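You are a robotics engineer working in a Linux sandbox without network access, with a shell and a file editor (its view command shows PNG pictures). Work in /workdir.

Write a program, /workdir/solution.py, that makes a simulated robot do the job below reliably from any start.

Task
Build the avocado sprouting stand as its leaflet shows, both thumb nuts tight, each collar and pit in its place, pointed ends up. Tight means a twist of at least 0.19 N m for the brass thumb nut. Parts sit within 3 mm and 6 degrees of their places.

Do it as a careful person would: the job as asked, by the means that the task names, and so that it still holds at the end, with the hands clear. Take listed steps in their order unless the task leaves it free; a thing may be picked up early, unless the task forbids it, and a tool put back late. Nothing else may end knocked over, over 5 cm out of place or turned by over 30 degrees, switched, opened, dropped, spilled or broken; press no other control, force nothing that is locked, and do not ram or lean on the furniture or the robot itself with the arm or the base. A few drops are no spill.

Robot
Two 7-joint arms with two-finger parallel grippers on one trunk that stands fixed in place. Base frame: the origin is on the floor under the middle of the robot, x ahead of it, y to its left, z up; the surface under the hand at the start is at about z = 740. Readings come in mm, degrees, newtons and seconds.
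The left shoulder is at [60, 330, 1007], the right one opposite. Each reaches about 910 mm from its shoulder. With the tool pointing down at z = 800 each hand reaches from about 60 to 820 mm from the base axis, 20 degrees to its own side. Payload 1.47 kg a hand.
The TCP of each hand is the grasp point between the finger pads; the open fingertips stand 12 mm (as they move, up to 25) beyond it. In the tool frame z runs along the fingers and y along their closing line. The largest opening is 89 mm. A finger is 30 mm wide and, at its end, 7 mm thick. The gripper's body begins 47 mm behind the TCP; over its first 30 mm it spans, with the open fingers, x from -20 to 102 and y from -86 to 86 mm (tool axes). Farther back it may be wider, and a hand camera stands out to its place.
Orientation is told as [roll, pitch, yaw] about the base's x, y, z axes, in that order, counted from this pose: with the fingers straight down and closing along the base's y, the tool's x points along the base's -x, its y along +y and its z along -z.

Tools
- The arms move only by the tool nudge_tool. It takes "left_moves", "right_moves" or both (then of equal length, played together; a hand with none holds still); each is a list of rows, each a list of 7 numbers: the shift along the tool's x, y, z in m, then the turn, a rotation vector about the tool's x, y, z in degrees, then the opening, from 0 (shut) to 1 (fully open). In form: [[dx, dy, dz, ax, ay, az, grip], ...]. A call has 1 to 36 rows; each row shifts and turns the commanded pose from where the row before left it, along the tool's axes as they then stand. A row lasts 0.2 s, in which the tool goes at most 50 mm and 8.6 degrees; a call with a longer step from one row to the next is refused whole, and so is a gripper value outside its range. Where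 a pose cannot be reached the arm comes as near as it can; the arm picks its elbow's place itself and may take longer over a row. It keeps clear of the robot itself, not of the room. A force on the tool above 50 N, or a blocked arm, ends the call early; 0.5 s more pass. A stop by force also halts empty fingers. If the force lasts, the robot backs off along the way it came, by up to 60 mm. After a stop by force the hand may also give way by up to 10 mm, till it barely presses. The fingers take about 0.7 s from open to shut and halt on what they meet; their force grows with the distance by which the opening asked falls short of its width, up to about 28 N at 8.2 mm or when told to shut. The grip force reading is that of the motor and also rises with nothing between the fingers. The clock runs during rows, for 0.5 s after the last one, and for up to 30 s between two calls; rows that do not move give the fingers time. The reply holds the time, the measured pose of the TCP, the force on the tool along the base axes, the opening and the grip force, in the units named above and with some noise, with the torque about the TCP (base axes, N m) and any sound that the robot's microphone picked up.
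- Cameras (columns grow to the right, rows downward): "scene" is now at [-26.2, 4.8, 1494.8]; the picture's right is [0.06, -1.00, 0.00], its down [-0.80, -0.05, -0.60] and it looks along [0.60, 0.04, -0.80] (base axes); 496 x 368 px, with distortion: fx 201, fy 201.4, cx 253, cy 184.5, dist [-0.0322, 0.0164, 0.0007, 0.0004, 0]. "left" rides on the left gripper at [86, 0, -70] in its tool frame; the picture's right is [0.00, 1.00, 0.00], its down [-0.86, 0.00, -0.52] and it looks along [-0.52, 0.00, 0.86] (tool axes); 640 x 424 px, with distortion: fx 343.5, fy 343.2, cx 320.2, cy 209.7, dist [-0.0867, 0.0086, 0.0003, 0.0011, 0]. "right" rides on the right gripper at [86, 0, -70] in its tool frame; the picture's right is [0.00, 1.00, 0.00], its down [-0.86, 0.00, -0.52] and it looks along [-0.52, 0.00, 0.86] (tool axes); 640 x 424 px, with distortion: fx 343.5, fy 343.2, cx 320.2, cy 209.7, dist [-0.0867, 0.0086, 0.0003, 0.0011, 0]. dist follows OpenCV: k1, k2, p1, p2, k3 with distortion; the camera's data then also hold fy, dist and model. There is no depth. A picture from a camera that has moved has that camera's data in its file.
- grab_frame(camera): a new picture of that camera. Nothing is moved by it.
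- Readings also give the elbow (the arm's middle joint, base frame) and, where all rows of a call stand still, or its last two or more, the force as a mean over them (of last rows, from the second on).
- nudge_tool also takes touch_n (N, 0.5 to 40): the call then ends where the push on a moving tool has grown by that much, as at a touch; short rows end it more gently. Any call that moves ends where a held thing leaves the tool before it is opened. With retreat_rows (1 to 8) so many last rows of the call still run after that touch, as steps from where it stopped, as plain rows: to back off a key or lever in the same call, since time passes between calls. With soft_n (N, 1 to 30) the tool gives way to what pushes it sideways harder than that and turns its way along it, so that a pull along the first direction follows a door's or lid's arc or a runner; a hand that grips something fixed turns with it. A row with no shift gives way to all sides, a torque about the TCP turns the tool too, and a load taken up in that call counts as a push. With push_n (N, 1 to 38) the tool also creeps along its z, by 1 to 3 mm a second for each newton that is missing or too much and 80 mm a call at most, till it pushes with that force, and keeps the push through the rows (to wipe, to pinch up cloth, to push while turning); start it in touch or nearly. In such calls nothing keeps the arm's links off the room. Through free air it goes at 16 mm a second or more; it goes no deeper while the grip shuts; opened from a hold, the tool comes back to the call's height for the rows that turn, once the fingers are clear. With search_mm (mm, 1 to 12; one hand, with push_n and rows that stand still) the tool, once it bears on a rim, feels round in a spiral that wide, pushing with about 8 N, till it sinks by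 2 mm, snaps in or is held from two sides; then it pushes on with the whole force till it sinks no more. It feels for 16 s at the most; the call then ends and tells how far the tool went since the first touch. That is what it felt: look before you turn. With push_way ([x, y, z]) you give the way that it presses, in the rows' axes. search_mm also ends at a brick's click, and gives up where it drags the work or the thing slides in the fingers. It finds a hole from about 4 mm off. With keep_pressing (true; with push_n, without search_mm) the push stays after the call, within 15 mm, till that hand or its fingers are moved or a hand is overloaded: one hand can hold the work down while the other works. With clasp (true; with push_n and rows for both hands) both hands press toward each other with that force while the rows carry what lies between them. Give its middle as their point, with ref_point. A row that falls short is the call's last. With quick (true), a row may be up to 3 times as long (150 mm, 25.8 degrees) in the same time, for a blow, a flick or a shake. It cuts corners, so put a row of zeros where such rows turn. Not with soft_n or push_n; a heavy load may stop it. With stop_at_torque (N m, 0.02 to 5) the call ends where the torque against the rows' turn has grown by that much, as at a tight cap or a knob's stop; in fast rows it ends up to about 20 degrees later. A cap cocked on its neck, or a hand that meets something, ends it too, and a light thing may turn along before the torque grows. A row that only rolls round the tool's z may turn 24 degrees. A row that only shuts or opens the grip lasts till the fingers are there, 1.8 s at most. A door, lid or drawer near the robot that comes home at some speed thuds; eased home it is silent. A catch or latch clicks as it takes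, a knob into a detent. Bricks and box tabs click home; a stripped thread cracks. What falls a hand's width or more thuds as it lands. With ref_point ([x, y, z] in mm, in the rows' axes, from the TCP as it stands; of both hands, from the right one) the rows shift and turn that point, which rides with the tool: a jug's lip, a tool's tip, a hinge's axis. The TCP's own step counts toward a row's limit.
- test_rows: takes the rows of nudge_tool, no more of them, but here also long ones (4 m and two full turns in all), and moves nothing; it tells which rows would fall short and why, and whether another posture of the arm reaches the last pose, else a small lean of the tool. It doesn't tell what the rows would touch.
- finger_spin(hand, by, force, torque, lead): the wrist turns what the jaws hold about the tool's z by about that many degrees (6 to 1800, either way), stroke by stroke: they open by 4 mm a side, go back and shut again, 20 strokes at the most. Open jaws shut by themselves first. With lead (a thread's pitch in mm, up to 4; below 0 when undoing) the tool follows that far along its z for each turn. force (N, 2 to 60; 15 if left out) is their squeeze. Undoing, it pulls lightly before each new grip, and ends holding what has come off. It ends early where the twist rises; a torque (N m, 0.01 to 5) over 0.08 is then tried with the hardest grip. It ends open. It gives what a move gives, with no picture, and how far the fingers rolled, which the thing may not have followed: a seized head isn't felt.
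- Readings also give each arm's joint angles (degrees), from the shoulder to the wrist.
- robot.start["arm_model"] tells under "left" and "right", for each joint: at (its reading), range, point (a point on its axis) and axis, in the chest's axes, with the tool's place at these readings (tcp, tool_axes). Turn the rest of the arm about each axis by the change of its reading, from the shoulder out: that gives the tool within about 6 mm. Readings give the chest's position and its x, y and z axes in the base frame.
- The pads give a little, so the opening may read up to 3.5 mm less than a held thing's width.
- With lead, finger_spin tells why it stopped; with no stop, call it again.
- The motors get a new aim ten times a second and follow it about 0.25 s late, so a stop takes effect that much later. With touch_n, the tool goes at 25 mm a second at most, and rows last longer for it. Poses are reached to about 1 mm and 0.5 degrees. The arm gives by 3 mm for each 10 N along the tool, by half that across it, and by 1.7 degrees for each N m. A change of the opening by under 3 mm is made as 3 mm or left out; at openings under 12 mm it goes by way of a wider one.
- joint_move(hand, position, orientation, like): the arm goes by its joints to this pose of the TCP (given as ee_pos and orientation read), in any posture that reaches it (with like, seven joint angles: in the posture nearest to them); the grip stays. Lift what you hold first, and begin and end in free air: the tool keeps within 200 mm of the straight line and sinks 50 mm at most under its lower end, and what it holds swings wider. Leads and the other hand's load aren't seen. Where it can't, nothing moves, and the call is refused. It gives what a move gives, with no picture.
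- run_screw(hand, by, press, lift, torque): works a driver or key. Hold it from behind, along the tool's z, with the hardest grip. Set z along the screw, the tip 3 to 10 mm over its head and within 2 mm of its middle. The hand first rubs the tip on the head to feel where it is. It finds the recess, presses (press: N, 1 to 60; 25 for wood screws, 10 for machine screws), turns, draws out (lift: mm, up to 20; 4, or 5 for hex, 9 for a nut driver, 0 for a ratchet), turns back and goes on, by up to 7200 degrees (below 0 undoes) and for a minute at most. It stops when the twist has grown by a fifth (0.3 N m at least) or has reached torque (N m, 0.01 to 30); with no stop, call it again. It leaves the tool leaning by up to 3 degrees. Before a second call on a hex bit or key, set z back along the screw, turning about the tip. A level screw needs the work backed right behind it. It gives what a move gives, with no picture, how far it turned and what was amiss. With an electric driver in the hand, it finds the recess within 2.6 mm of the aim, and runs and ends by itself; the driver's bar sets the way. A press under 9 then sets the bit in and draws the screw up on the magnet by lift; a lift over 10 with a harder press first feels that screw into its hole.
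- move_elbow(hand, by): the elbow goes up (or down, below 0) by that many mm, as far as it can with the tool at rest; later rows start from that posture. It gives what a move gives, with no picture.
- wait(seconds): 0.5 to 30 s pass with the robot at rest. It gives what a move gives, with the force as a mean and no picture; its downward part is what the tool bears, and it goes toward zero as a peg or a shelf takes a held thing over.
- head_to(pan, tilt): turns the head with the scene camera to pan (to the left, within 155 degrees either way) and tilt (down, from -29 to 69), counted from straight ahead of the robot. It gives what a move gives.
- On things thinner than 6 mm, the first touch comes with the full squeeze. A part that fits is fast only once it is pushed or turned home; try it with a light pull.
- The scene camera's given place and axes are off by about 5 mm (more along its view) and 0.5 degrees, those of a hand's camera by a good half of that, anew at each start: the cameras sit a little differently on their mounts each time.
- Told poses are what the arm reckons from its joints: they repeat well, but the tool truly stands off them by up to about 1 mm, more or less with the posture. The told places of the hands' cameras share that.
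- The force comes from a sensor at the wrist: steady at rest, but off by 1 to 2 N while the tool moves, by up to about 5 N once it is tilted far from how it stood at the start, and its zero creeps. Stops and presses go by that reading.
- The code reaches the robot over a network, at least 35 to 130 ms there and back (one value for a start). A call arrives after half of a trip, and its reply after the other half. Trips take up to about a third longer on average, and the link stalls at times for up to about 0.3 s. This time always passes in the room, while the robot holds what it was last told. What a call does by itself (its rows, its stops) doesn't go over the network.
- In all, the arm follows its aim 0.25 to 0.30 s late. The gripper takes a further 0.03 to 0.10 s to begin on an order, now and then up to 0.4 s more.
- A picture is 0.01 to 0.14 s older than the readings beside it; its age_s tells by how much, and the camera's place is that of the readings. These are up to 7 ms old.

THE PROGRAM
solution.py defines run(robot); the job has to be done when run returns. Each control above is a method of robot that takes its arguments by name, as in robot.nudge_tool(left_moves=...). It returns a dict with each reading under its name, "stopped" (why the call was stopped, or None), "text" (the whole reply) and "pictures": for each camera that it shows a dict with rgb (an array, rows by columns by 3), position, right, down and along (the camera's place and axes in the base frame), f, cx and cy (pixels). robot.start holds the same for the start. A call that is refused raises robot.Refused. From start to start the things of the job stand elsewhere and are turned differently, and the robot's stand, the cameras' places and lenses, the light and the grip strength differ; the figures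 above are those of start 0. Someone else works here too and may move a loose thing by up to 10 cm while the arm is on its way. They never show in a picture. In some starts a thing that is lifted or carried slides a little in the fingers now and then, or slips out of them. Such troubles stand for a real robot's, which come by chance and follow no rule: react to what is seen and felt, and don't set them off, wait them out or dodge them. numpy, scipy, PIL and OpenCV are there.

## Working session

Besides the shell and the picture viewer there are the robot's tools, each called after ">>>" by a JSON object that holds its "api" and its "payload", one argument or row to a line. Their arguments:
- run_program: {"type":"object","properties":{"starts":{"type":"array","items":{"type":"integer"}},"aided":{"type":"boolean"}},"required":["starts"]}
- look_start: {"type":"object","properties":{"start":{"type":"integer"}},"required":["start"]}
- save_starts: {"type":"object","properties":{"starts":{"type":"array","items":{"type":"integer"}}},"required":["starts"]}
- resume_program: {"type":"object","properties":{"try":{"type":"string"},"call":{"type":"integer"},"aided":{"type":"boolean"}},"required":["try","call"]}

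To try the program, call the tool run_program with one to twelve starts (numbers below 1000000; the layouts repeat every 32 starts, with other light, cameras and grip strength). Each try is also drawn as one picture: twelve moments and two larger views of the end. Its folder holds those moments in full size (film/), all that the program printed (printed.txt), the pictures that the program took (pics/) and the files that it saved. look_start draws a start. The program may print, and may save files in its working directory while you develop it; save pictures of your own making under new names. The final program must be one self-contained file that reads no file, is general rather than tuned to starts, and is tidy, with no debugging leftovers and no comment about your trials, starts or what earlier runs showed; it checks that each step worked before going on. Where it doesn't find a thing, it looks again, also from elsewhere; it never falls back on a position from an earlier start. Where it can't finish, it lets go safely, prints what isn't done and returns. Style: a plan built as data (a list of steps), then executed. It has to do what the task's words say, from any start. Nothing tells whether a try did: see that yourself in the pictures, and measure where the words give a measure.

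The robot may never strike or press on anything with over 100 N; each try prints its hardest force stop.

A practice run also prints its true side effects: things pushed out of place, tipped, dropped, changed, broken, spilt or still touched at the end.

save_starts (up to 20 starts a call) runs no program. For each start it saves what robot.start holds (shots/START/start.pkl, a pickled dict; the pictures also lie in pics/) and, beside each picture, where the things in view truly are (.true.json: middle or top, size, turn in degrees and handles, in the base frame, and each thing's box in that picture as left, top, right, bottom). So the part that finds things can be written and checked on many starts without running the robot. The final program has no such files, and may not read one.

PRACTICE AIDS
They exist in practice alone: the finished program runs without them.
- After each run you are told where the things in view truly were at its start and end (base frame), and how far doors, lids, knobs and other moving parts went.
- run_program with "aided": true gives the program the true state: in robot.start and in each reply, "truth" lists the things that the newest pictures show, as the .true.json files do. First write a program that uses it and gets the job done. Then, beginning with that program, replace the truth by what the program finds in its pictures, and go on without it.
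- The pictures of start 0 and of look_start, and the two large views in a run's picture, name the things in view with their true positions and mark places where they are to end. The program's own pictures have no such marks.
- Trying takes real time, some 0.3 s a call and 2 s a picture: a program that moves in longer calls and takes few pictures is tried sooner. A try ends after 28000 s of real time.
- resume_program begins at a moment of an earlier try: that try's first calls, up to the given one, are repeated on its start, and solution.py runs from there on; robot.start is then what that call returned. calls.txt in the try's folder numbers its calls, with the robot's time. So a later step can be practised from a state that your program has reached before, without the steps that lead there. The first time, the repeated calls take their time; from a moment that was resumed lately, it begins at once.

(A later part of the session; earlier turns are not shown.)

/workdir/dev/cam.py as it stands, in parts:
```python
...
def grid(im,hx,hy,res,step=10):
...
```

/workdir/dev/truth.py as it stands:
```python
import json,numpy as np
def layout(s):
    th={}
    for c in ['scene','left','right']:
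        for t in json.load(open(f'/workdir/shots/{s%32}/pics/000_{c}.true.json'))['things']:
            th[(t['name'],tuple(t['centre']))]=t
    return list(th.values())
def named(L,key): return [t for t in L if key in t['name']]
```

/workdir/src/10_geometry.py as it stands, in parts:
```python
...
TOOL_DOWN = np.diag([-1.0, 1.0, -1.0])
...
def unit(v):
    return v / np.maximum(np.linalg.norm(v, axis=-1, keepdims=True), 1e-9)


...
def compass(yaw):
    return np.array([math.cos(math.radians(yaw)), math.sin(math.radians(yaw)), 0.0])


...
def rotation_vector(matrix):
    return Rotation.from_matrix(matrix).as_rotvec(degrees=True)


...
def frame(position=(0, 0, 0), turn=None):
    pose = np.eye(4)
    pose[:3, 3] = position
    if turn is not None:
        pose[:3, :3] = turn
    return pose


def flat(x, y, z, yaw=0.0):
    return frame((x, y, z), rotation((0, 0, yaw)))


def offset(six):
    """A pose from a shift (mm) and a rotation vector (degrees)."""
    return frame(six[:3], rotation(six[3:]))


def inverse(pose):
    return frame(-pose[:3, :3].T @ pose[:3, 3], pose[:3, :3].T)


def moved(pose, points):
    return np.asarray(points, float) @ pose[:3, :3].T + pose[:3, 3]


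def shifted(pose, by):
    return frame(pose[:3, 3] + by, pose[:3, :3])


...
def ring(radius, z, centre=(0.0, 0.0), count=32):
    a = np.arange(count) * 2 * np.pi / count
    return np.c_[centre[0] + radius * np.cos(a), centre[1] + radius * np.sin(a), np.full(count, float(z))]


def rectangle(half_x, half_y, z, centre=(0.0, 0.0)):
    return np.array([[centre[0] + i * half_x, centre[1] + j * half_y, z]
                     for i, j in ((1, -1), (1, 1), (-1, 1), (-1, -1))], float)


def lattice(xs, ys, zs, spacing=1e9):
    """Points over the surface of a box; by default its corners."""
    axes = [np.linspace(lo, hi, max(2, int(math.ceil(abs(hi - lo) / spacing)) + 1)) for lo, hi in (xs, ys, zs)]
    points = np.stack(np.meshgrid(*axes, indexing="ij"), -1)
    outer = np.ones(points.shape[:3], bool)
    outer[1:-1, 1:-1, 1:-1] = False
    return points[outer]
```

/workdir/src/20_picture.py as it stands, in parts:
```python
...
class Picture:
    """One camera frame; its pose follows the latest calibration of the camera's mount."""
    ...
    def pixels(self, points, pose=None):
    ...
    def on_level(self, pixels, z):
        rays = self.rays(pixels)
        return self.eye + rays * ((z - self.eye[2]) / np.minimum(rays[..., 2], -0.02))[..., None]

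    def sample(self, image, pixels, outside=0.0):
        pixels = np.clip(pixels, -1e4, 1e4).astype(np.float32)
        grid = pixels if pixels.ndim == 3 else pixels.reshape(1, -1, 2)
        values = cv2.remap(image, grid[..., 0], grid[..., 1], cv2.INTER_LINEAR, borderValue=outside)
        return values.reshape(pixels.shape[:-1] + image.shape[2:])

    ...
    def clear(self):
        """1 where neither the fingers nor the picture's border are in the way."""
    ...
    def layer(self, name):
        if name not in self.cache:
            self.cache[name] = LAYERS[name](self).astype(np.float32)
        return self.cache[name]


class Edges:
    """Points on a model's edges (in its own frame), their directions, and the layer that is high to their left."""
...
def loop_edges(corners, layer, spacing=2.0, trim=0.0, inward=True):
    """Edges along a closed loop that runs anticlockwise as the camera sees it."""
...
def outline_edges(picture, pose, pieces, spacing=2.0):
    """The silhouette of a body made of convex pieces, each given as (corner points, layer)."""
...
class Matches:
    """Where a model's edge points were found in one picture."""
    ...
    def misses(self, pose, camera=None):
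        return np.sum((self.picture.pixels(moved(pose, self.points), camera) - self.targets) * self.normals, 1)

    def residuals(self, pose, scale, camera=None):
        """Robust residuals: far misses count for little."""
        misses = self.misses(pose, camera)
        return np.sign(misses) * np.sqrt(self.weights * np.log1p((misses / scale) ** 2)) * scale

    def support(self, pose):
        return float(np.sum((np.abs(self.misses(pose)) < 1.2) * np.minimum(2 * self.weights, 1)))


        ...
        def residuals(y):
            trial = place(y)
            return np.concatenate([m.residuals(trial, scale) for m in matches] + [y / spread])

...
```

```bash
cd /workdir
cat > src/25_colour.py <<'E'
# ---------------------------------------------------------------- colours


def ramp(values, zero, one):
    return np.clip((values - zero) / (one - zero), 0.0, 1.0)


def tone(picture):
    """Redness, blueness and lightness (all logarithmic), counted from the table top's colour in this picture."""
    logs = np.log(picture.smooth + 8)
    values = np.dstack([logs[..., 0] - logs[..., 1], logs[..., 2] - logs[..., 1], logs[..., 1]])
    rows, columns = np.mgrid[2:values.shape[0]:5, 2:values.shape[1]:5]
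    spots = picture.on_level(np.dstack([columns, rows]), TABLE)
    some = cv2.blur(values, (3, 3))[rows, columns]
    grey = ((np.abs(some[..., :2] - (-0.01, -0.04)).max(2) < 0.14) & (picture.clear[rows, columns] > 0)
            & (some[..., 2] > math.log(55)) & (some[..., 2] < math.log(240)))
    near = grey & (spots[..., 0] > 240) & (spots[..., 0] < 800) & (np.abs(spots[..., 1]) < 560)
    some = some[near if near.sum() > 150 else grey]
    if len(some) < 20:
        return values - (-0.01, -0.04, 5.0)
    counts, reds, blues = np.histogram2d(some[:, 0], some[:, 1], 50, [[-0.25, 0.25]] * 2)
    i, j = np.unravel_index(ndimage.gaussian_filter(counts, 1.5).argmax(), counts.shape)
    return values - np.median(some[np.hypot(some[:, 0] - reds[i] - 0.005, some[:, 1] - blues[j] - 0.005) < 0.04], 0)


def by_tone(rule):
    return lambda picture: rule(*cv2.split(picture.layer("tone")))


LAYERS = {
    "tone": tone,
    "dark": by_tone(lambda red, blue, light: -1.5 * light),
    "warm": by_tone(lambda red, blue, light: ramp(red, 0.02, 0.2)),
    "walnut": by_tone(lambda red, blue, light: ramp(red, 0.06, 0.18) * ramp(blue + 0.9 * red, -0.14, -0.05)
                      * ramp(light, 0.25, 0.0)),
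}
E
cat > src/05_sizes.py <<'E'
# ---------------------------------------------------------------- sizes (mm)

TABLE = 740.0
BASE_HEIGHT = 22.0
POST_X = 130.0
VASE_X = 78.0
STAKE_SPOT = (39.0, 21.0)
E
cat > src/30_models.py <<'E'
# ---------------------------------------------------------------- the gripper's shape


def finger_reach(opening):
    """How far the fingertips stand beyond the TCP; they swing forward on their links as they close."""
    return math.sqrt(55.0 ** 2 - (opening / 2 - 8.9) ** 2) - 30.0


def finger_pieces(opening, spacing=1e9):
    """The fingers as convex pieces in the tool's frame."""
    tip, inner = finger_reach(opening), opening / 2
    pieces = [lattice((-15, 15), (inner, inner + 7), (tip - 38, tip), spacing),
              lattice((-13, 13), (inner + 7, inner + 13), (tip - 40, tip - 10), spacing),
              lattice((-15, 15), (inner + 3, inner + 20), (tip - 54, tip - 35), spacing),
              lattice((-10, 10), (inner + 16, inner + 34), (tip - 66, tip - 44), spacing),
              lattice((-9, 9), (inner + 30, inner + 46), (tip - 84, tip - 56), spacing)]
    return pieces + [p * (1, -1, 1) for p in pieces]


def base_edges(picture, pose):
    edges = outline_edges(picture, pose, [(lattice((-147, 147), (-42, 42), (0, BASE_HEIGHT)), "warm")], 3.0)
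    edges += [loop_edges(rectangle(7.25, 7.25, BASE_HEIGHT, (x, 0)), "dark", 1.0, 1.5) for x in (-POST_X, POST_X)]
    return edges + [loop_edges(ring(3.5, BASE_HEIGHT, STAKE_SPOT, 16), "dark")]
E
cat > dev/env.py <<'E'
import sys,glob,pickle,os,time,json
sys.path.insert(0,'/workdir/dev')
for _f in sorted(glob.glob('/workdir/src/*.py')): exec(compile(open(_f).read(),_f,'exec'))
from truth import layout,named
np.set_printoptions(precision=2,suppress=True,linewidth=200)
def load(f,mount=None):
    data,_,r=pickle.load(open(f,'rb'))
    h=min(('left','right'),key=lambda h:np.linalg.norm(np.array(r[h+'_ee_pos'])-data['position']))
    tool=frame(r[h+'_ee_pos'],Rotation.from_euler('xyz',r[h+'_orientation'],degrees=True).as_matrix()@TOOL_DOWN)
    p=Picture(data,np.zeros(6) if mount is None else mount,tool,r[h+'_gripper_width']); p.hand=h; p.name=f; return p
def draw(p,pose,edges,matches=None,scale=2,im=None):
    if im is None: im=cv2.resize(p.rgb[:,:,::-1].copy(),None,fx=scale,fy=scale,interpolation=cv2.INTER_CUBIC)
    f=lambda u:(int((u[0]+.5)*scale),int((u[1]+.5)*scale))
    for e in edges:
        for u in p.pixels(moved(pose,e.points)): cv2.circle(im,f(np.clip(u,-5000,5000)),1,(0,255,0),-1)
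    if matches is not None:
        for u in matches.targets: cv2.circle(im,f(u),1,(0,0,255),-1)
    return im
def tile(ims,cols,out='/workdir/pics/m.png'):
    H=max(i.shape[0] for i in ims);W=max(i.shape[1] for i in ims)
    ims=[np.pad(i,((0,H-i.shape[0]),(0,W-i.shape[1]),(0,0))) for i in ims]
    while len(ims)%cols: ims.append(np.zeros_like(ims[0]))
    cv2.imwrite(out,np.vstack([np.hstack(ims[i:i+cols]) for i in range(0,len(ims),cols)]))
E
cat > dev/t_cal.py <<'E'
exec(open('/workdir/dev/env.py').read())
out={}
for d in sorted(glob.glob('/workdir/runs/008_*'))+['/workdir/runs/007_start33']:
    s=int(d.split('start')[1]); b=named(layout(s),'base')[0]
    for h in ('left','right'):
        mount=np.zeros(6)
        P=[load(f'{d}/{h}_{n}.pkl',mount) for n in ('spin0','spin1','spin2','spin3','top','midfar','midnear')]
        B=flat(*b['centre'][:2],TABLE,b['yaw']); x=np.zeros(9+3*len(P))
        for reach in (14,8,4,2,2):
            poses=lambda x:[shifted(B@flat(x[6],x[7],0,x[8]),x[9+3*i:12+3*i]*(i>3)) for i in range(len(P))]
            M=[Matches(p,T,base_edges(p,T),reach) for p,T in zip(P,poses(x))]
            def res(x):
                return np.concatenate([m.residuals(T,max(.5,reach/4),m.picture.told@offset(x[:6]))*.3 for m,T in zip(M,poses(x))]+[x[:3]/10,x[3:6]/2,x[9:]/.5])
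            x=least_squares(res,x,max_nfev=15).x; mount[:]=x[:6]
        print(s,h,x[:6],'base',x[6:9],'rms',np.array([np.median(np.abs(m.misses(T))) if len(m.points) else 0 for m,T in zip(M,poses(x))]),'n',[len(m.points) for m in M],x[21:27])
        out[s,h]=(mount.copy(),poses(x)[0])
pickle.dump(out,open('/workdir/dev/cal.pkl','wb'))
E
time python3 dev/t_cal.py
```

```text
34 left [ 1.75  2.28  0.3   0.35  0.21 -0.22] base [-0.84 -0.04 -0.47] rms [0.13 0.15 0.14 0.17 0.12 0.12 0.12] n [370, 232, 370, 251, 356, 335, 314] [-0.03 -0.21  0.09 -0.07  0.02 -0.01]
34 right [-0.05 -2.5   0.54  0.09  0.16 -0.39] base [-0.94  0.6  -0.26] rms [0.18 0.28 0.15 0.25 0.21 0.11 0.18] n [251, 370, 193, 370, 356, 349, 370] [ 0.12  0.23 -0.06 -0.12 -0.1   0.03]
35 left [-0.97 -1.15  2.   -0.23  0.19 -0.17] base [-0.6   0.67  0.07] rms [0.16 0.14 0.15 0.27 0.12 0.12 0.17] n [351, 231, 347, 244, 350, 340, 362] [ 0.15  0.11  0.08  0.07  0.04 -0.01]
35 right [ 1.5  -0.13 -8.5  -0.11  0.16 -0.29] base [ 1.91  0.66 -0.08] rms [0.29 0.15 0.19 0.25 0.18 0.18 0.21] n [299, 336, 218, 362, 349, 342, 361] [ 0.1   0.06  0.12 -0.26 -0.01 -0.06]
39 left [ 3.84 -1.48  6.65 -0.28  0.07 -0.21] base [ 0.53 -0.13  0.4 ] rms [0.15 0.16 0.12 0.2  0.13 0.37 0.15] n [370, 216, 308, 301, 356, 339, 370] [-0.04 -0.24 -0.02 -0.11  0.09 -0.01]
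39 right [-0.02  1.81 -0.12 -0.29  0.01  0.05] base [ 1.42 -0.4   0.37] rms [0.22 0.25 0.15 0.16 0.16 0.25 0.14] n [250, 350, 221, 347, 356, 344, 370] [-0.1   0.07 -0.15 -0.2   0.04  0.02]
41 left [ 0.29  0.7  -7.03  0.08 -0.13  0.2 ] base [ 0.53 -0.28 -0.02] rms [0.13 0.15 0.24 0.14 0.09 0.1  0.17] n [370, 241, 370, 252, 356, 362, 370] [-0.11 -0.03  0.06  0.02  0.02  0.01]
41 right [ 1.2  -0.8  -5.43 -0.33  0.14  0.32] base [-0.3  -0.66  0.19] rms [0.34 0.29 0.18 0.2  0.18 0.19 0.2 ] n [259, 370, 205, 370, 356, 351, 370] [-0.03  0.1  -0.04 -0.08  0.07 -0.05]
42 left [ 0.23  2.2   3.66 -0.14 -0.    0.26] base [-0.54 -0.19 -0.01] rms [0.18 0.21 0.26 0.28 0.17 0.21 0.31] n [370, 236, 370, 246, 356, 347, 271] [ 0.28 -0.12  0.05  0.    0.06  0.02]
42 right [-1.47  0.29 -0.95  0.08 -0.11 -0.19] base [-0.77 -0.27  0.05] rms [0.34 0.37 0.18 0.19 0.14 0.13 0.13] n [259, 370, 201, 370, 356, 351, 370] [-0.24 -0.05 -0.07 -0.05  0.11  0.01]
48 left [ 0.58  1.15  0.57 -0.02 -0.16  0.06] base [-0.18 -0.82  0.01] rms [0.19 0.21 0.14 0.31 0.15 0.14 0.17] n [370, 212, 306, 315, 356, 349, 370] [ 0.18  0.06 -0.01 -0.09 -0.07  0.03]
48 right [ 0.63  0.1   5.58 -0.22  0.33 -0.11] base [-0.05 -0.26  0.01] rms [0.21 0.3  0.15 0.22 0.15 0.19 0.23] n [249, 352, 197, 349, 356, 351, 331] [ 0.21 -0.24  0.02  0.03  0.01  0.01]
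50 left [-0.53 -3.21 -6.84 -0.13 -0.23  0.3 ] base [-0.65  1.41  0.08] rms [0.19 0.28 0.24 0.41 0.18 0.21 0.15] n [370, 231, 358, 272, 356, 334, 333] [ 0.67 -0.13  0.07  0.09  0.22 -0.02]
50 right [ 2.21  1.89  1.21 -0.15 -0.32 -0.26] base [-0.45  1.06  0.22] rms [0.23 0.24 0.16 0.16 0.18 0.14 0.15] n [246, 370, 204, 370, 356, 352, 277] [ 0.69 -0.46  0.15  0.42 -0.03 -0.03]
55 left [ 4.29 -1.75  5.84 -0.29 -0.18 -0.14] base [-0.29  1.58 -0.07] rms [0.2  0.22 0.24 0.34 0.23 0.24 0.18] n [356, 237, 351, 250, 356, 347, 370] [ 0.23 -0.66  0.21  0.03  0.15  0.08]
55 right [ 3.18 -1.44 -3.76 -0.17 -0.07 -0.32] base [-2.06 -0.35  0.27] rms [0.27 0.28 0.26 0.2  0.19 0.22 0.22] n [291, 370, 216, 370, 356, 348, 370] [ 0.69 -0.07  0.17  0.07 -0.16 -0.11]
33 left [ 0.19  0.72 -1.2   0.04  0.03 -0.1 ] base [-0.01 -0.34 -0.45] rms [0.14 0.15 0.2  0.18 0.14 0.16 0.14] n [370, 238, 370, 249, 356, 318, 370] [-0.05 -0.07  0.06 -0.27  0.03  0.02]
33 right [ 2.66  1.6   1.94 -0.27  0.32 -0.24] base [ 0.28  0.51 -0.44] rms [0.31 0.15 0.15 0.14 0.16 0.19 0.16] n [245, 370, 206, 370, 356, 347, 370] [ 0.59 -0.06  0.19  0.22 -0.14 -0.04]
real	0m19.072s
user	0m36.432s
sys	0m0.187s
```

```bash
cd /workdir
cat > dev/t_fing.py <<'E'
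exec(open('/workdir/dev/env.py').read())
cal=pickle.load(open('/workdir/dev/cal.pkl','rb'))
for h in ('left','right'):
    rel=[]
    for f in glob.glob(f'/workdir/runs/008_*/{h}_*.pkl'):
        p=load(f); D=inverse(p.tool)@p.told; rel.append(np.r_[D[:3,3],rotation_vector(D[:3,:3])])
    print(h,np.mean(rel,0),np.std(rel,0))
ims=[]
for n in ('spin0','spin1'):
  for sg in (1,-1):
    acc=[]
    for (s,h),(m,B) in cal.items():
        d=glob.glob(f'/workdir/runs/00[78]_start{s}')[-1] if s==33 else f'/workdir/runs/008_start{s}'
        p=load(f'{d}/{h}_{n}.pkl',m); w=p.opening
        X,Z=np.meshgrid(np.arange(-22,22,.1),np.arange(-35,10,.1))
        im=p.sample(p.smooth[...,1],p.pixels(moved(p.tool,np.dstack([X,np.full_like(X,sg*w/2),Z+finger_reach(w)]))))
        g=np.hypot(*np.gradient(cv2.GaussianBlur(np.log(im+20),(0,0),1.5))); acc.append(np.clip(g*25,0,1))
    im=cv2.cvtColor((np.mean(acc,0)*400).clip(0,255).astype(np.uint8),cv2.COLOR_GRAY2BGR)
    for x in range(-20,21,5):
        for z in range(-30,10,5): cv2.circle(im,((x+22)*10,(z+35)*10),1,(0,255,0) if x and z else (0,0,255),-1)
    ims.append(im); print(w)
tile(ims,4)
E
python3 dev/t_fing.py
```

```text
left [ 85.82  -1.26 -71.09 -24.39 -24.41  87.59] [0.17 0.16 0.21 0.06 0.07 0.05]
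right [ 86.21  -0.37 -69.47 -24.39 -24.4   87.59] [0.21 0.15 0.23 0.05 0.07 0.06]
88.7
88.7
52.8
52.8
```

View /workdir/pics/m.png

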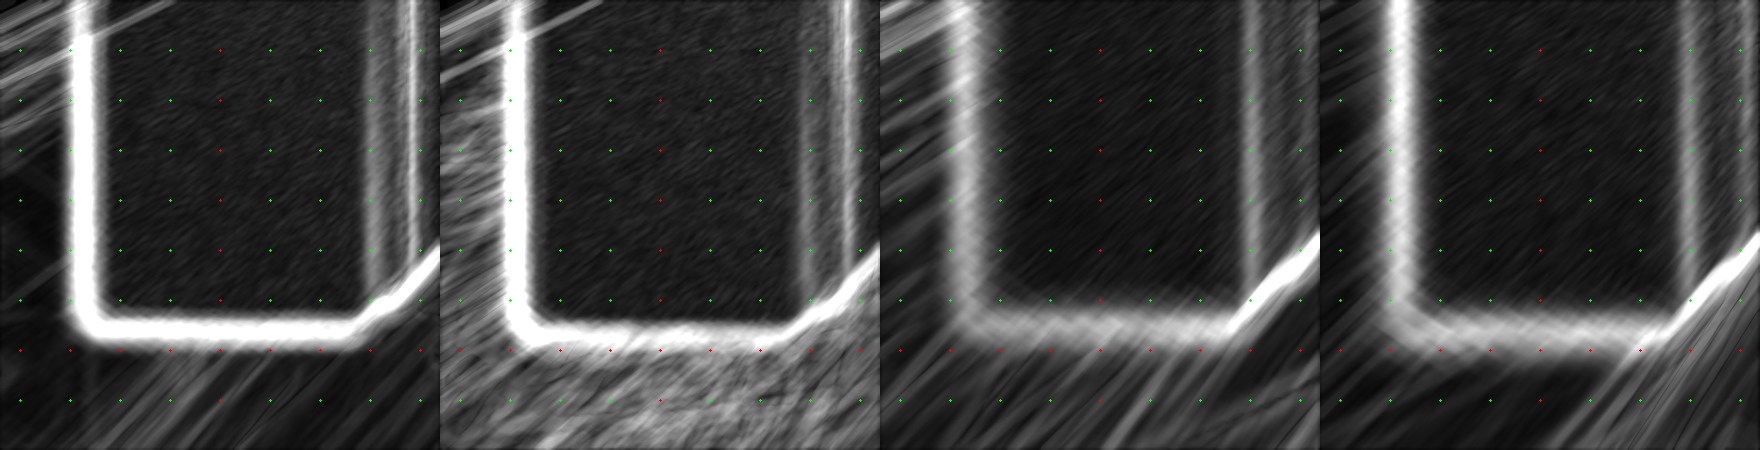

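```bash
cd /workdir; cat > dev/t_fing2.py <<'E'
exec(open('/workdir/dev/env.py').read())
cal=pickle.load(open('/workdir/dev/cal.pkl','rb'))
LAYERS['black']=by_tone(lambda r,b,l: ramp(l,-0.5,-1.1))
def fe(w,q):
    tip=finger_reach(w)+q[1]; out=[]
    for sg in (1,-1):
        y=sg*w/2
        for a,b in (((q[0],y,tip-22),(q[0],y,tip-4)),((-10,y,tip),(11,y,tip)),((q[2],y+sg*1.5,tip),(q[2],y+sg*5,tip))):
            a,b=np.array(a,float),np.array(b,float)
            if sg<0: a,b=b,a
            t=np.linspace(0,1,12)[:,None]; out.append(Edges(a+t*(b-a),np.tile(unit(b-a),(12,1)),'black'))
    return out
q=np.array([-14.1,-1.8,14.5]); R=[]
def dd(s): return f'/workdir/runs/007_start33' if s==33 else f'/workdir/runs/008_start{s}'
for (s,h),(m,B) in cal.items():
    row=[]
    for n in ('near','far','midfar','spin0'):
        p=load(f'{dd(s)}/{h}_{n}.pkl',m); E=fe(p.opening,q); one=np.ones(p.rgb.shape[:2],np.float32)
        Ms=[Matches(p,p.tool,[e],6,one) for e in E]
        row.append([np.median(M.misses(p.tool)) if len(M.points)>3 else np.nan for M in Ms])
    print(s,h,np.nanmedian(row,0),np.nanstd(row,0)); R.append(np.nanmedian(row,0))
print(np.nanmean(R[::2],0),np.nanmean(R[1::2],0),np.nanstd(R,0))
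tile([draw(p,p.tool,E,Matches(p,p.tool,E,6,one))[450:]],1)
E
python3 dev/t_fing2.py 2>&1 | tail -22
```

```text
  var = nanvar(a, axis=axis, dtype=dtype, out=out, ddof=ddof,
/workdir/dev/t_fing2.py:22: RuntimeWarning: Mean of empty slice
  print(np.nanmean(R[::2],0),np.nanmean(R[1::2],0),np.nanstd(R,0))
34 left [ nan  nan  nan 3.39  nan 5.07] [nan nan nan  0. nan  0.]
34 right [ nan  nan  nan  nan 5.47  nan] [nan nan nan nan  0. nan]
35 left [nan nan nan nan nan nan] [nan nan nan nan nan nan]
35 right [nan nan nan nan nan nan] [nan nan nan nan nan nan]
39 left [nan nan nan nan nan nan] [nan nan nan nan nan nan]
39 right [ nan  nan  nan  nan 4.16 3.42] [nan nan nan nan  0.  0.]
41 left [ nan 4.64  nan  nan  nan  nan] [nan  0. nan nan nan nan]
41 right [ nan  nan  nan  nan  nan 6.52] [nan nan nan nan nan  0.]
42 left [nan nan nan nan nan nan] [nan nan nan nan nan nan]
42 right [  nan   nan -4.71   nan   nan  4.43] [ nan  nan 0.    nan  nan 1.32]
48 left [ nan 5.2  4.77  nan  nan  nan] [nan  0.  0. nan nan nan]
48 right [ nan  nan  nan  nan  nan 3.18] [ nan  nan  nan  nan  nan 0.77]
50 left [4.38  nan 7.43  nan  nan  nan] [ 0. nan  0. nan nan nan]
50 right [3.76 0.32  nan  nan 5.2   nan] [0.16 2.31  nan  nan 0.    nan]
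55 left [  nan -3.12   nan   nan   nan   nan] [nan  0. nan nan nan nan]
55 right [4.19  nan  nan  nan  nan  nan] [ 0. nan nan nan nan nan]
33 left [ nan  nan 2.37  nan 5.28  nan] [nan nan  0. nan  0. nan]
33 right [ nan 3.43  nan  nan 6.31 6.39] [nan  0. nan nan  0.  0.]
[4.38 2.24 4.86 3.39 5.28 5.07] [ 3.97  1.88 -4.71   nan  5.29  4.79] [0.26 3.11 4.51 0.   0.69 1.3 ]
```

```bash
cd /workdir; sed -i 's/if sg<0: a,b=b,a/if sg>0: a,b=b,a/' dev/t_fing2.py; python3 dev/t_fing2.py 2>&1 | tail -19
```

```text
34 left [-0.91  0.17  0.03 -1.01 -0.19 -0.33] [0.44 0.42 0.28 0.29 0.38 0.28]
34 right [ 0.92 -1.53 -6.14 -0.18 -2.54 -5.88] [0.4  0.19 0.42 0.49 0.42 0.35]
35 left [ 0.6   0.46 -1.81 -1.19 -1.18 -1.79] [0.6  0.57 0.14 0.93 0.94 0.23]
35 right [ 2.18  1.51 -3.03 -1.39 -1.58 -2.4 ] [0.47 0.52 0.15 0.2  0.22 0.28]
39 left [-0.28  0.06 -1.02 -0.96 -0.4  -0.69] [0.56 0.6  0.08 0.32 0.3  0.08]
39 right [ 0.14  0.48 -1.12 -0.7   0.09 -0.62] [0.47 0.65 0.38 1.94 0.2  0.35]
41 left [-1.31 -1.34 -1.66  0.87  0.9  -1.62] [0.3  0.26 0.33 0.44 0.38 0.24]
41 right [ 0.27  0.48 -2.54  0.8   0.62 -1.95] [0.41 0.71 0.88 0.36 0.69 1.09]
42 left [-0.48 -1.24 -2.19  0.69  0.24 -2.37] [0.56 0.75 0.64 0.49 0.57 0.36]
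42 right [-1.37  0.24  0.66 -1.24  0.02  0.86] [0.48 0.41 0.29 0.17 0.34 0.21]
48 left [-0.59 -0.23 -1.55 -0.36 -0.18 -1.65] [0.31 0.34 0.4  0.12 0.29 0.5 ]
48 right [ 0.66  1.14 -0.72 -1.93 -1.24 -0.47] [0.55 0.86 0.46 0.67 0.38 0.48]
50 left [-0.98 -1.44 -2.57  1.2   0.39 -2.88] [0.56 0.68 0.29 0.7  0.67 0.29]
50 right [ 1.5   0.81 -1.61 -2.77 -2.59 -0.96] [0.62 0.75 1.4  0.88 0.26 1.4 ]
55 left [ 2.42 -1.77 -7.5   0.48 -4.07 -7.5 ] [0.48 0.69 0.   0.65 0.83 0.  ]
55 right [ 0.78 -1.78 -5.28 -0.43 -2.32 -4.57] [0.22 0.24 0.43 0.32 0.38 0.55]
33 left [-0.16  0.83 -0.22  0.19  1.05 -0.68] [0.43 0.79 3.1  0.57 0.43 1.69]
33 right [-0.48 -1.98 -4.12 -0.48 -1.76 -3.69] [0.38 0.23 0.25 0.22 0.49 0.7 ]
[-0.19 -0.5  -2.05 -0.01 -0.38 -2.17] [ 0.51 -0.07 -2.66 -0.92 -1.25 -2.18] [1.08 1.11 2.11 1.03 1.38 2.05]
```

```bash
cd /workdir; cat > dev/t_cal2.py <<'E'
exec(open('/workdir/dev/env.py').read())
cal=pickle.load(open('/workdir/dev/cal.pkl','rb'))
LAYERS['black']=by_tone(lambda r,b,l: ramp(l,-0.5,-1.1))
def fe(w,q):
    tip=finger_reach(w)+q[1]; out=[]
    for sg in (1,-1):
        y=sg*w/2
        for a,b in (((q[0],y,tip-22),(q[0],y,tip-4)),((-10,y,tip),(11,y,tip)),((q[2],y+sg*1.5,tip),(q[2],y+sg*5,tip))):
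            a,b=np.array(a,float),np.array(b,float)
            if sg>0: a,b=b,a
            t=np.linspace(0,1,12)[:,None]; out.append(Edges(a+t*(b-a),np.tile(unit(b-a),(12,1)),'black'))
    return out
q=np.array([-14.1,-1.8,15.0])
def dd(s): return f'/workdir/runs/007_start33' if s==33 else f'/workdir/runs/008_start{s}'
one=np.ones((424,640),np.float32); FM=[]
for (s,h),(m,B) in cal.items():
    mount=m.copy(); f0=np.array([343.5,343.2])
    P=[load(f'{dd(s)}/{h}_{n}.pkl',mount) for n in ('spin0','spin1','spin2','spin3','top','midfar','midnear')]
    F=[p for p in P if p.opening>88]
    x=np.r_[m,np.zeros(5+3*len(P))]
    for reach in (9,4,2):
        poses=lambda x:[shifted(B@flat(x[6],x[7],x[9],x[8]),x[11+3*i:14+3*i]) for i in range(len(P))]
        M=[Matches(p,T,base_edges(p,T),reach) for p,T in zip(P,poses(x))]
        MF=[Matches(p,p.tool,fe(p.opening,q),reach,one) for p in F]
        def res(x):
            for p in P: p.focal=f0*(1+x[10]/100)
            return np.concatenate([m.residuals(T,max(.5,reach/4),m.picture.told@offset(x[:6]))*.5 for m,T in zip(M,poses(x))]+[m.residuals(m.picture.tool,max(1,reach/3),m.picture.told@offset(x[:6]))*.5 for m in MF]+[x[:3]/10,x[3:6]/2,x[9:11]/5,x[11:]/.3])
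        x=least_squares(res,x,max_nfev=15).x; res(x); mount[:]=x[:6]
    fm=np.nanmedian([[np.median(Matches(p,p.tool,[e],3,one).misses(p.tool)) for e in fe(p.opening,q)] for p in F],0); FM.append(fm)
    print(s,h[0],x[:6],'dz,f%',x[9:11],'fing',fm,'rms %.2f'%np.mean([np.median(np.abs(m.misses(T))) for m,T in zip(M,poses(x))]),'view %.2f'%np.std(x[11:]))
print(np.nanmean(FM,0))
E
python3 dev/t_cal2.py 2>/dev/null
```

```text
34 l [ 1.72  1.78 -0.57  0.26  0.22 -0.25] dz,f% [-0.03  0.25] fing [-0.38  0.07  0.   -0.34  0.25 -0.03] rms 0.14 view 0.10
34 r [-0.2  -0.95 -1.27  0.28  0.17 -0.33] dz,f% [0.99 0.35] fing [-0.4   0.02 -0.1  -0.15  0.1  -0.27] rms 0.18 view 0.14
35 l [-1.17 -1.01  1.26 -0.24  0.22 -0.16] dz,f% [0.57 0.06] fing [-0.29  0.49 -0.22 -0.36  0.15  0.1 ] rms 0.16 view 0.07
35 r [ 0.77  0.42 -8.47 -0.08  0.25 -0.15] dz,f% [ 0.75 -0.24] fing [-0.24 -0.08 -0.05 -0.3   0.22  0.09] rms 0.20 view 0.13
39 l [ 3.74 -1.8   5.84 -0.32  0.09 -0.19] dz,f% [-0.03  0.25] fing [-0.38  0.04 -0.11 -0.26  0.24  0.07] rms 0.18 view 0.10
39 r [-0.2   1.63 -0.53 -0.3   0.03  0.1 ] dz,f% [-0.4   0.24] fing [-0.31  0.01 -0.11 -0.24  0.1  -0.01] rms 0.19 view 0.07
41 l [ 0.93  0.69 -7.74  0.08 -0.23  0.21] dz,f% [0.09 0.17] fing [-0.13  0.26 -0.29 -0.11  0.51 -0.09] rms 0.15 view 0.07
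41 r [ 1.33 -0.31 -5.08 -0.28  0.12  0.4 ] dz,f% [ 0.16 -0.13] fing [-0.4   0.53 -0.25  0.07  0.18  0.04] rms 0.20 view 0.13
42 l [ 0.32  2.5   3.39 -0.13 -0.01  0.23] dz,f% [ 0.49 -0.06] fing [-0.02  0.03 -0.19 -0.2   0.16 -0.13] rms 0.23 view 0.05
42 r [-1.62 -0.62 -2.01 -0.02 -0.08 -0.21] dz,f% [-0.6   0.43] fing [-0.38  0.12  0.2  -0.   -0.11 -0.08] rms 0.18 view 0.13
48 l [ 0.75  1.11  0.04 -0.05 -0.17  0.03] dz,f% [0.3  0.05] fing [-0.25  0.12 -0.22 -0.31  0.12 -0.16] rms 0.17 view 0.09
48 r [ 0.19 -0.17  5.02 -0.28  0.4  -0.12] dz,f% [0.14 0.11] fing [-0.05 -0.07  0.01 -0.12  0.07 -0.14] rms 0.20 view 0.09
50 l [-0.17 -2.9  -7.55 -0.16 -0.25  0.21] dz,f% [ 1.25 -0.14] fing [-0.06 -0.08  0.05 -0.3   0.36  0.22] rms 0.21 view 0.14
50 r [ 1.38  1.64  0.64 -0.27 -0.22 -0.13] dz,f% [ 1.17 -0.25] fing [-0.24  0.33 -0.02 -0.47  0.3   0.08] rms 0.16 view 0.19
55 l [ 3.43  0.69  3.75  0.01 -0.02 -0.22] dz,f% [1.78 0.29] fing [-0.21  0.11  0.08 -0.33 -0.12 -0.12] rms 0.19 view 0.22
55 r [ 3.24 -0.28 -4.91 -0.11 -0.11 -0.2 ] dz,f% [ 1.84 -0.11] fing [ 0.15  0.01 -0.04 -0.08  0.14  0.03] rms 0.21 view 0.07
33 l [ 0.21  0.66 -1.04  0.05  0.02 -0.07] dz,f% [-0.37  0.08] fing [-0.16 -0.    0.01 -0.08  0.05 -0.58] rms 0.16 view 0.07
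33 r [ 2.8   2.3   0.52 -0.25  0.27 -0.14] dz,f% [1.54 0.02] fing [-0.17  0.39 -0.04 -0.35  0.22 -0.27] rms 0.14 view 0.09
[-0.22  0.13 -0.07 -0.22  0.16 -0.07]
```

```bash
cd /workdir
cat > src/35_calibration.py <<'E'
# ---------------------------------------------------------------- calibration


def fingertip_edges(opening):
    """The edges of the open fingers that a hand's camera sees against the table."""
    tip = finger_reach(opening) - 1.8
    share = np.linspace(0, 1, 12)[:, None]
    edges = []
    for side in (1, -1):
        y = side * opening / 2
        for ends in (((-14.1, y, tip - 22), (-14.1, y, tip - 4)), ((-10, y, tip), (11, y, tip)),
                     ((15, y + side * 1.5, tip), (15, y + side * 5, tip))):
            a, b = np.array(ends[::-side], float)
            edges.append(Edges(a + share * (b - a), np.tile(unit(b - a), (len(share), 1)), "black"))
    return edges


def calibrate(pictures, base):
    """Fit a hand camera's mount to its own fingers and to the stand's base. Gives the base's pose as that hand has it."""
    mount = pictures[0].mount
    everywhere = np.ones(pictures[0].rgb.shape[:2], np.float32)
    spread = np.r_[3, 3, 6, 0.4, 0.4, 0.4, 10, 10, 1.5, 3, np.full(3 * len(pictures), 0.3)]
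    x = np.r_[mount, np.zeros(len(spread) - 6)]

    def bases(y):
        return [shifted(base @ flat(*y[6:10]), slack) for slack in y[10:].reshape(-1, 3)]

    for finger_range, base_range in ((30, 0), (12, 12), (6, 6), (3, 3), (2, 2)):
        fingers = [Matches(p, p.tool, fingertip_edges(p.opening), finger_range, everywhere)
                   for p in pictures if p.opening > 85]
        boards = [Matches(p, pose, base_edges(p, pose), base_range) for p, pose in zip(pictures, bases(x)) if base_range]

        def residuals(y):
            seat = offset(y[:6])
            terms = [m.residuals(m.picture.tool, max(1.0, finger_range / 3), m.picture.told @ seat) for m in fingers]
            terms += [m.residuals(pose, max(0.5, base_range / 4), m.picture.told @ seat)
                      for m, pose in zip(boards, bases(y))]
            return np.concatenate(terms + [y / spread])

        x = least_squares(residuals, x, x_scale=spread, max_nfev=15).x
        mount[:] = x[:6]
    agreement = sum(m.support(pose) for m, pose in zip(boards, bases(x))) / max(sum(m.offered for m in boards), 100)
    return base @ flat(*x[6:10]), agreement
E
sed -i 's|    "warm": by_tone|    "black": by_tone(lambda red, blue, light: ramp(light, -0.5, -1.1)),\n    "warm": by_tone|' src/25_colour.py
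cat > dev/t_cal3.py <<'E'
exec(open('/workdir/dev/env.py').read())
out={}
for d in sorted(glob.glob('/workdir/runs/008_*'))+['/workdir/runs/007_start33']:
    s=int(d.split('start')[1]); b=named(layout(s),'base')[0]
    for h in ('left','right'):
        o=[]
        for names in (('spin0','spin1','spin2','spin3','top','midfar','midnear','far'),('top','midfar','midnear','far')):
            mount=np.zeros(6); P=[load(f'{d}/{h}_{n}.pkl',mount) for n in names]
            B,ag=calibrate(P,flat(b['centre'][0]+3,b['centre'][1]-3,TABLE,b['yaw']+1)); o.append((mount,B,ag))
        out[s,h]=o[0][:2]
        print(s,h[0],o[0][0],'diff',o[1][0]-o[0][0],o[1][1][:3,3]-o[0][1][:3,3],'%.2f %.2f'%(o[0][2],o[1][2]))
pickle.dump(out,open('/workdir/dev/cal.pkl','wb'))
E
python3 dev/t_cal3.py
cat > dev/t_meas.py <<'E'
exec(open('/workdir/dev/env.py').read())
from cam import grid
D='/workdir/runs/005_start1/'; ml=np.zeros(6); mr=np.zeros(6)
print(calibrate([load(D+n+'.pkl',ml) for n in ('base_top','base_l','base_front','rail_top','post_side')],flat(634,4,740,-91)),ml)
print(calibrate([load(D+n+'.pkl',mr) for n in ('collar_top','collar_side','rack_side','rack_top')],flat(634,4,740,-91)),mr)
def rect(p,o,ex,ey,hx,hy,res,step=10):
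    a,b=np.meshgrid(np.arange(-hx,hx+1e-6,res),np.arange(-hy,hy+1e-6,res))
    return grid(p.sample(p.rgb,p.pixels(np.array(o)+a[...,None]*np.array(ex)+b[...,None]*np.array(ey))),hx,hy,res,step)
e=compass(-109); n=compass(161); c=np.array([571.5,255.5,790]); dn=[0,0,-1]
ims=[rect(load(D+'post_side.pkl',ml),c+n*10,e,dn,60,60,.2),rect(load(D+'post_side.pkl',ml),c,e,dn,60,60,.2),
 rect(load(D+'rack_side.pkl',mr),[746.5,-260,810],[0,-1,0],dn,80,60,.2),
 rect(load('/workdir/runs/006_start1/collar_side.pkl',mr),[533,-183,750],[0,-1,0],dn,40,30,.125),rect(load(D+'collar_top.pkl',mr),[533,-183,758],[0,-1,0],[-1,0,0],40,30,.125),
 rect(load(D+'base_front.pkl',ml),[764,116,757],[0,-1,0],[-1,0,0],90,40,.225)]
tile(ims[:3],3); a=cv2.imread('/workdir/pics/m.png'); tile(ims[3:],3); tile([a,cv2.imread('/workdir/pics/m.png')],1)
E
python3 dev/t_meas.py
```

```text
34 l [ 1.64  1.69 -0.28  0.24  0.23 -0.29] diff [-0.1   0.15 -0.14  0.11  0.03 -0.01] [ 0.5  -0.24  0.43] 0.93 0.94
34 r [-0.09 -1.04 -0.78  0.24  0.13 -0.29] diff [ 0.35 -0.14 -0.   -0.07 -0.17  0.02] [-0.62  0.89  0.09] 0.95 0.96
35 l [-1.05 -1.04  1.35 -0.25  0.16 -0.13] diff [ 0.36  0.11 -0.14  0.04 -0.16  0.02] [0.15 0.9  0.12] 0.92 0.93
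35 r [ 0.82  0.54 -8.69 -0.03  0.23 -0.13] diff [ 0.26  0.03  0.19 -0.04 -0.15 -0.  ] [-0.33  0.93  0.16] 0.93 0.92
39 l [ 3.8  -1.82  6.21 -0.35  0.06 -0.16] diff [ 0.11  0.16 -0.11  0.08 -0.03  0.03] [0.13 0.21 0.09] 0.96 0.95
39 r [-0.14  1.6  -0.22 -0.32  0.02  0.1 ] diff [ 0.18  0.27 -0.02  0.11 -0.07  0.01] [0.36 0.43 0.08] 0.91 0.93
41 l [ 0.9   0.67 -7.48  0.06 -0.21  0.19] diff [-0.27  0.    0.01  0.    0.16 -0.01] [-0.14 -0.87  0.21] 0.93 0.90
41 r [ 1.38 -0.3  -5.15 -0.26  0.11  0.42] diff [ 0.11  0.01  0.11  0.01 -0.06 -0.  ] [ 0.02  0.55 -0.05] 0.93 0.94
42 l [ 0.31  2.56  3.34 -0.12  0.    0.23] diff [-0.47  0.25 -0.12  0.14  0.23 -0.06] [ 0.4  -1.19  0.45] 0.92 0.98
42 r [-1.59 -0.73 -1.46 -0.08 -0.08 -0.19] diff [ 0.01  0.14 -0.17  0.11  0.02  0.01] [ 0.43 -0.17  0.22] 0.93 0.95
48 l [ 0.81  1.08  0.14 -0.04 -0.2   0.04] diff [ 0.05  0.26 -0.09  0.17 -0.02  0.02] [0.74 0.09 0.24] 0.96 0.95
48 r [ 0.27 -0.22  5.16 -0.28  0.36 -0.07] diff [ 0.19  0.3  -0.21  0.18 -0.07 -0.  ] [0.87 0.23 0.33] 0.91 0.92
50 l [-0.15 -2.84 -7.6  -0.12 -0.25  0.2 ] diff [-0.2   0.36 -0.05  0.17  0.1  -0.01] [ 0.88 -0.53  0.35] 0.98 1.01
50 r [ 1.45  1.55  0.24 -0.25 -0.23 -0.12] diff [ 0.    0.38 -0.26  0.28  0.03 -0.03] [ 1.54 -0.28  0.35] 0.97 0.95
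55 l [ 3.39  0.67  4.29 -0.01 -0.01 -0.26] diff [-0.05 -0.3   0.25 -0.17  0.01 -0.01] [-0.93 -0.22 -0.31] 0.93 0.92
55 r [ 3.25 -0.3  -5.1  -0.11 -0.13 -0.2 ] diff [ 0.   -0.04 -0.   -0.06 -0.01  0.  ] [-0.31  0.16 -0.2 ] 0.97 0.96
33 l [ 0.23  0.66 -0.82  0.06  0.01 -0.1 ] diff [ 0.13  0.1  -0.01  0.05 -0.03  0.01] [0.21 0.12 0.13] 0.94 0.93
33 r [ 2.86  2.26  0.56 -0.26  0.25 -0.15] diff [ 0.09  0.09  0.07  0.05 -0.02 -0.01] [ 0.26  0.12 -0.01] 0.93 0.93
(array([[ -0.03,   1.  ,   0.  , 634.41],
       [ -1.  ,  -0.03,   0.  ,   3.29],
       [  0.  ,   0.  ,   1.  , 740.61],
       [  0.  ,   0.  ,   0.  ,   1.  ]]), 0.9552978051502732) [ 2.87  0.01  7.77 -0.32 -0.12 -0.12]
(array([[ -0.02,   1.  ,   0.  , 631.75],
       [ -1.  ,  -0.02,   0.  ,   5.48],
       [  0.  ,   0.  ,   1.  , 737.98],
       [  0.  ,   0.  ,   0.  ,   1.  ]]), 0.9509480329270058) [ 1.93  4.81 -3.53 -0.11 -0.13  0.16]
```

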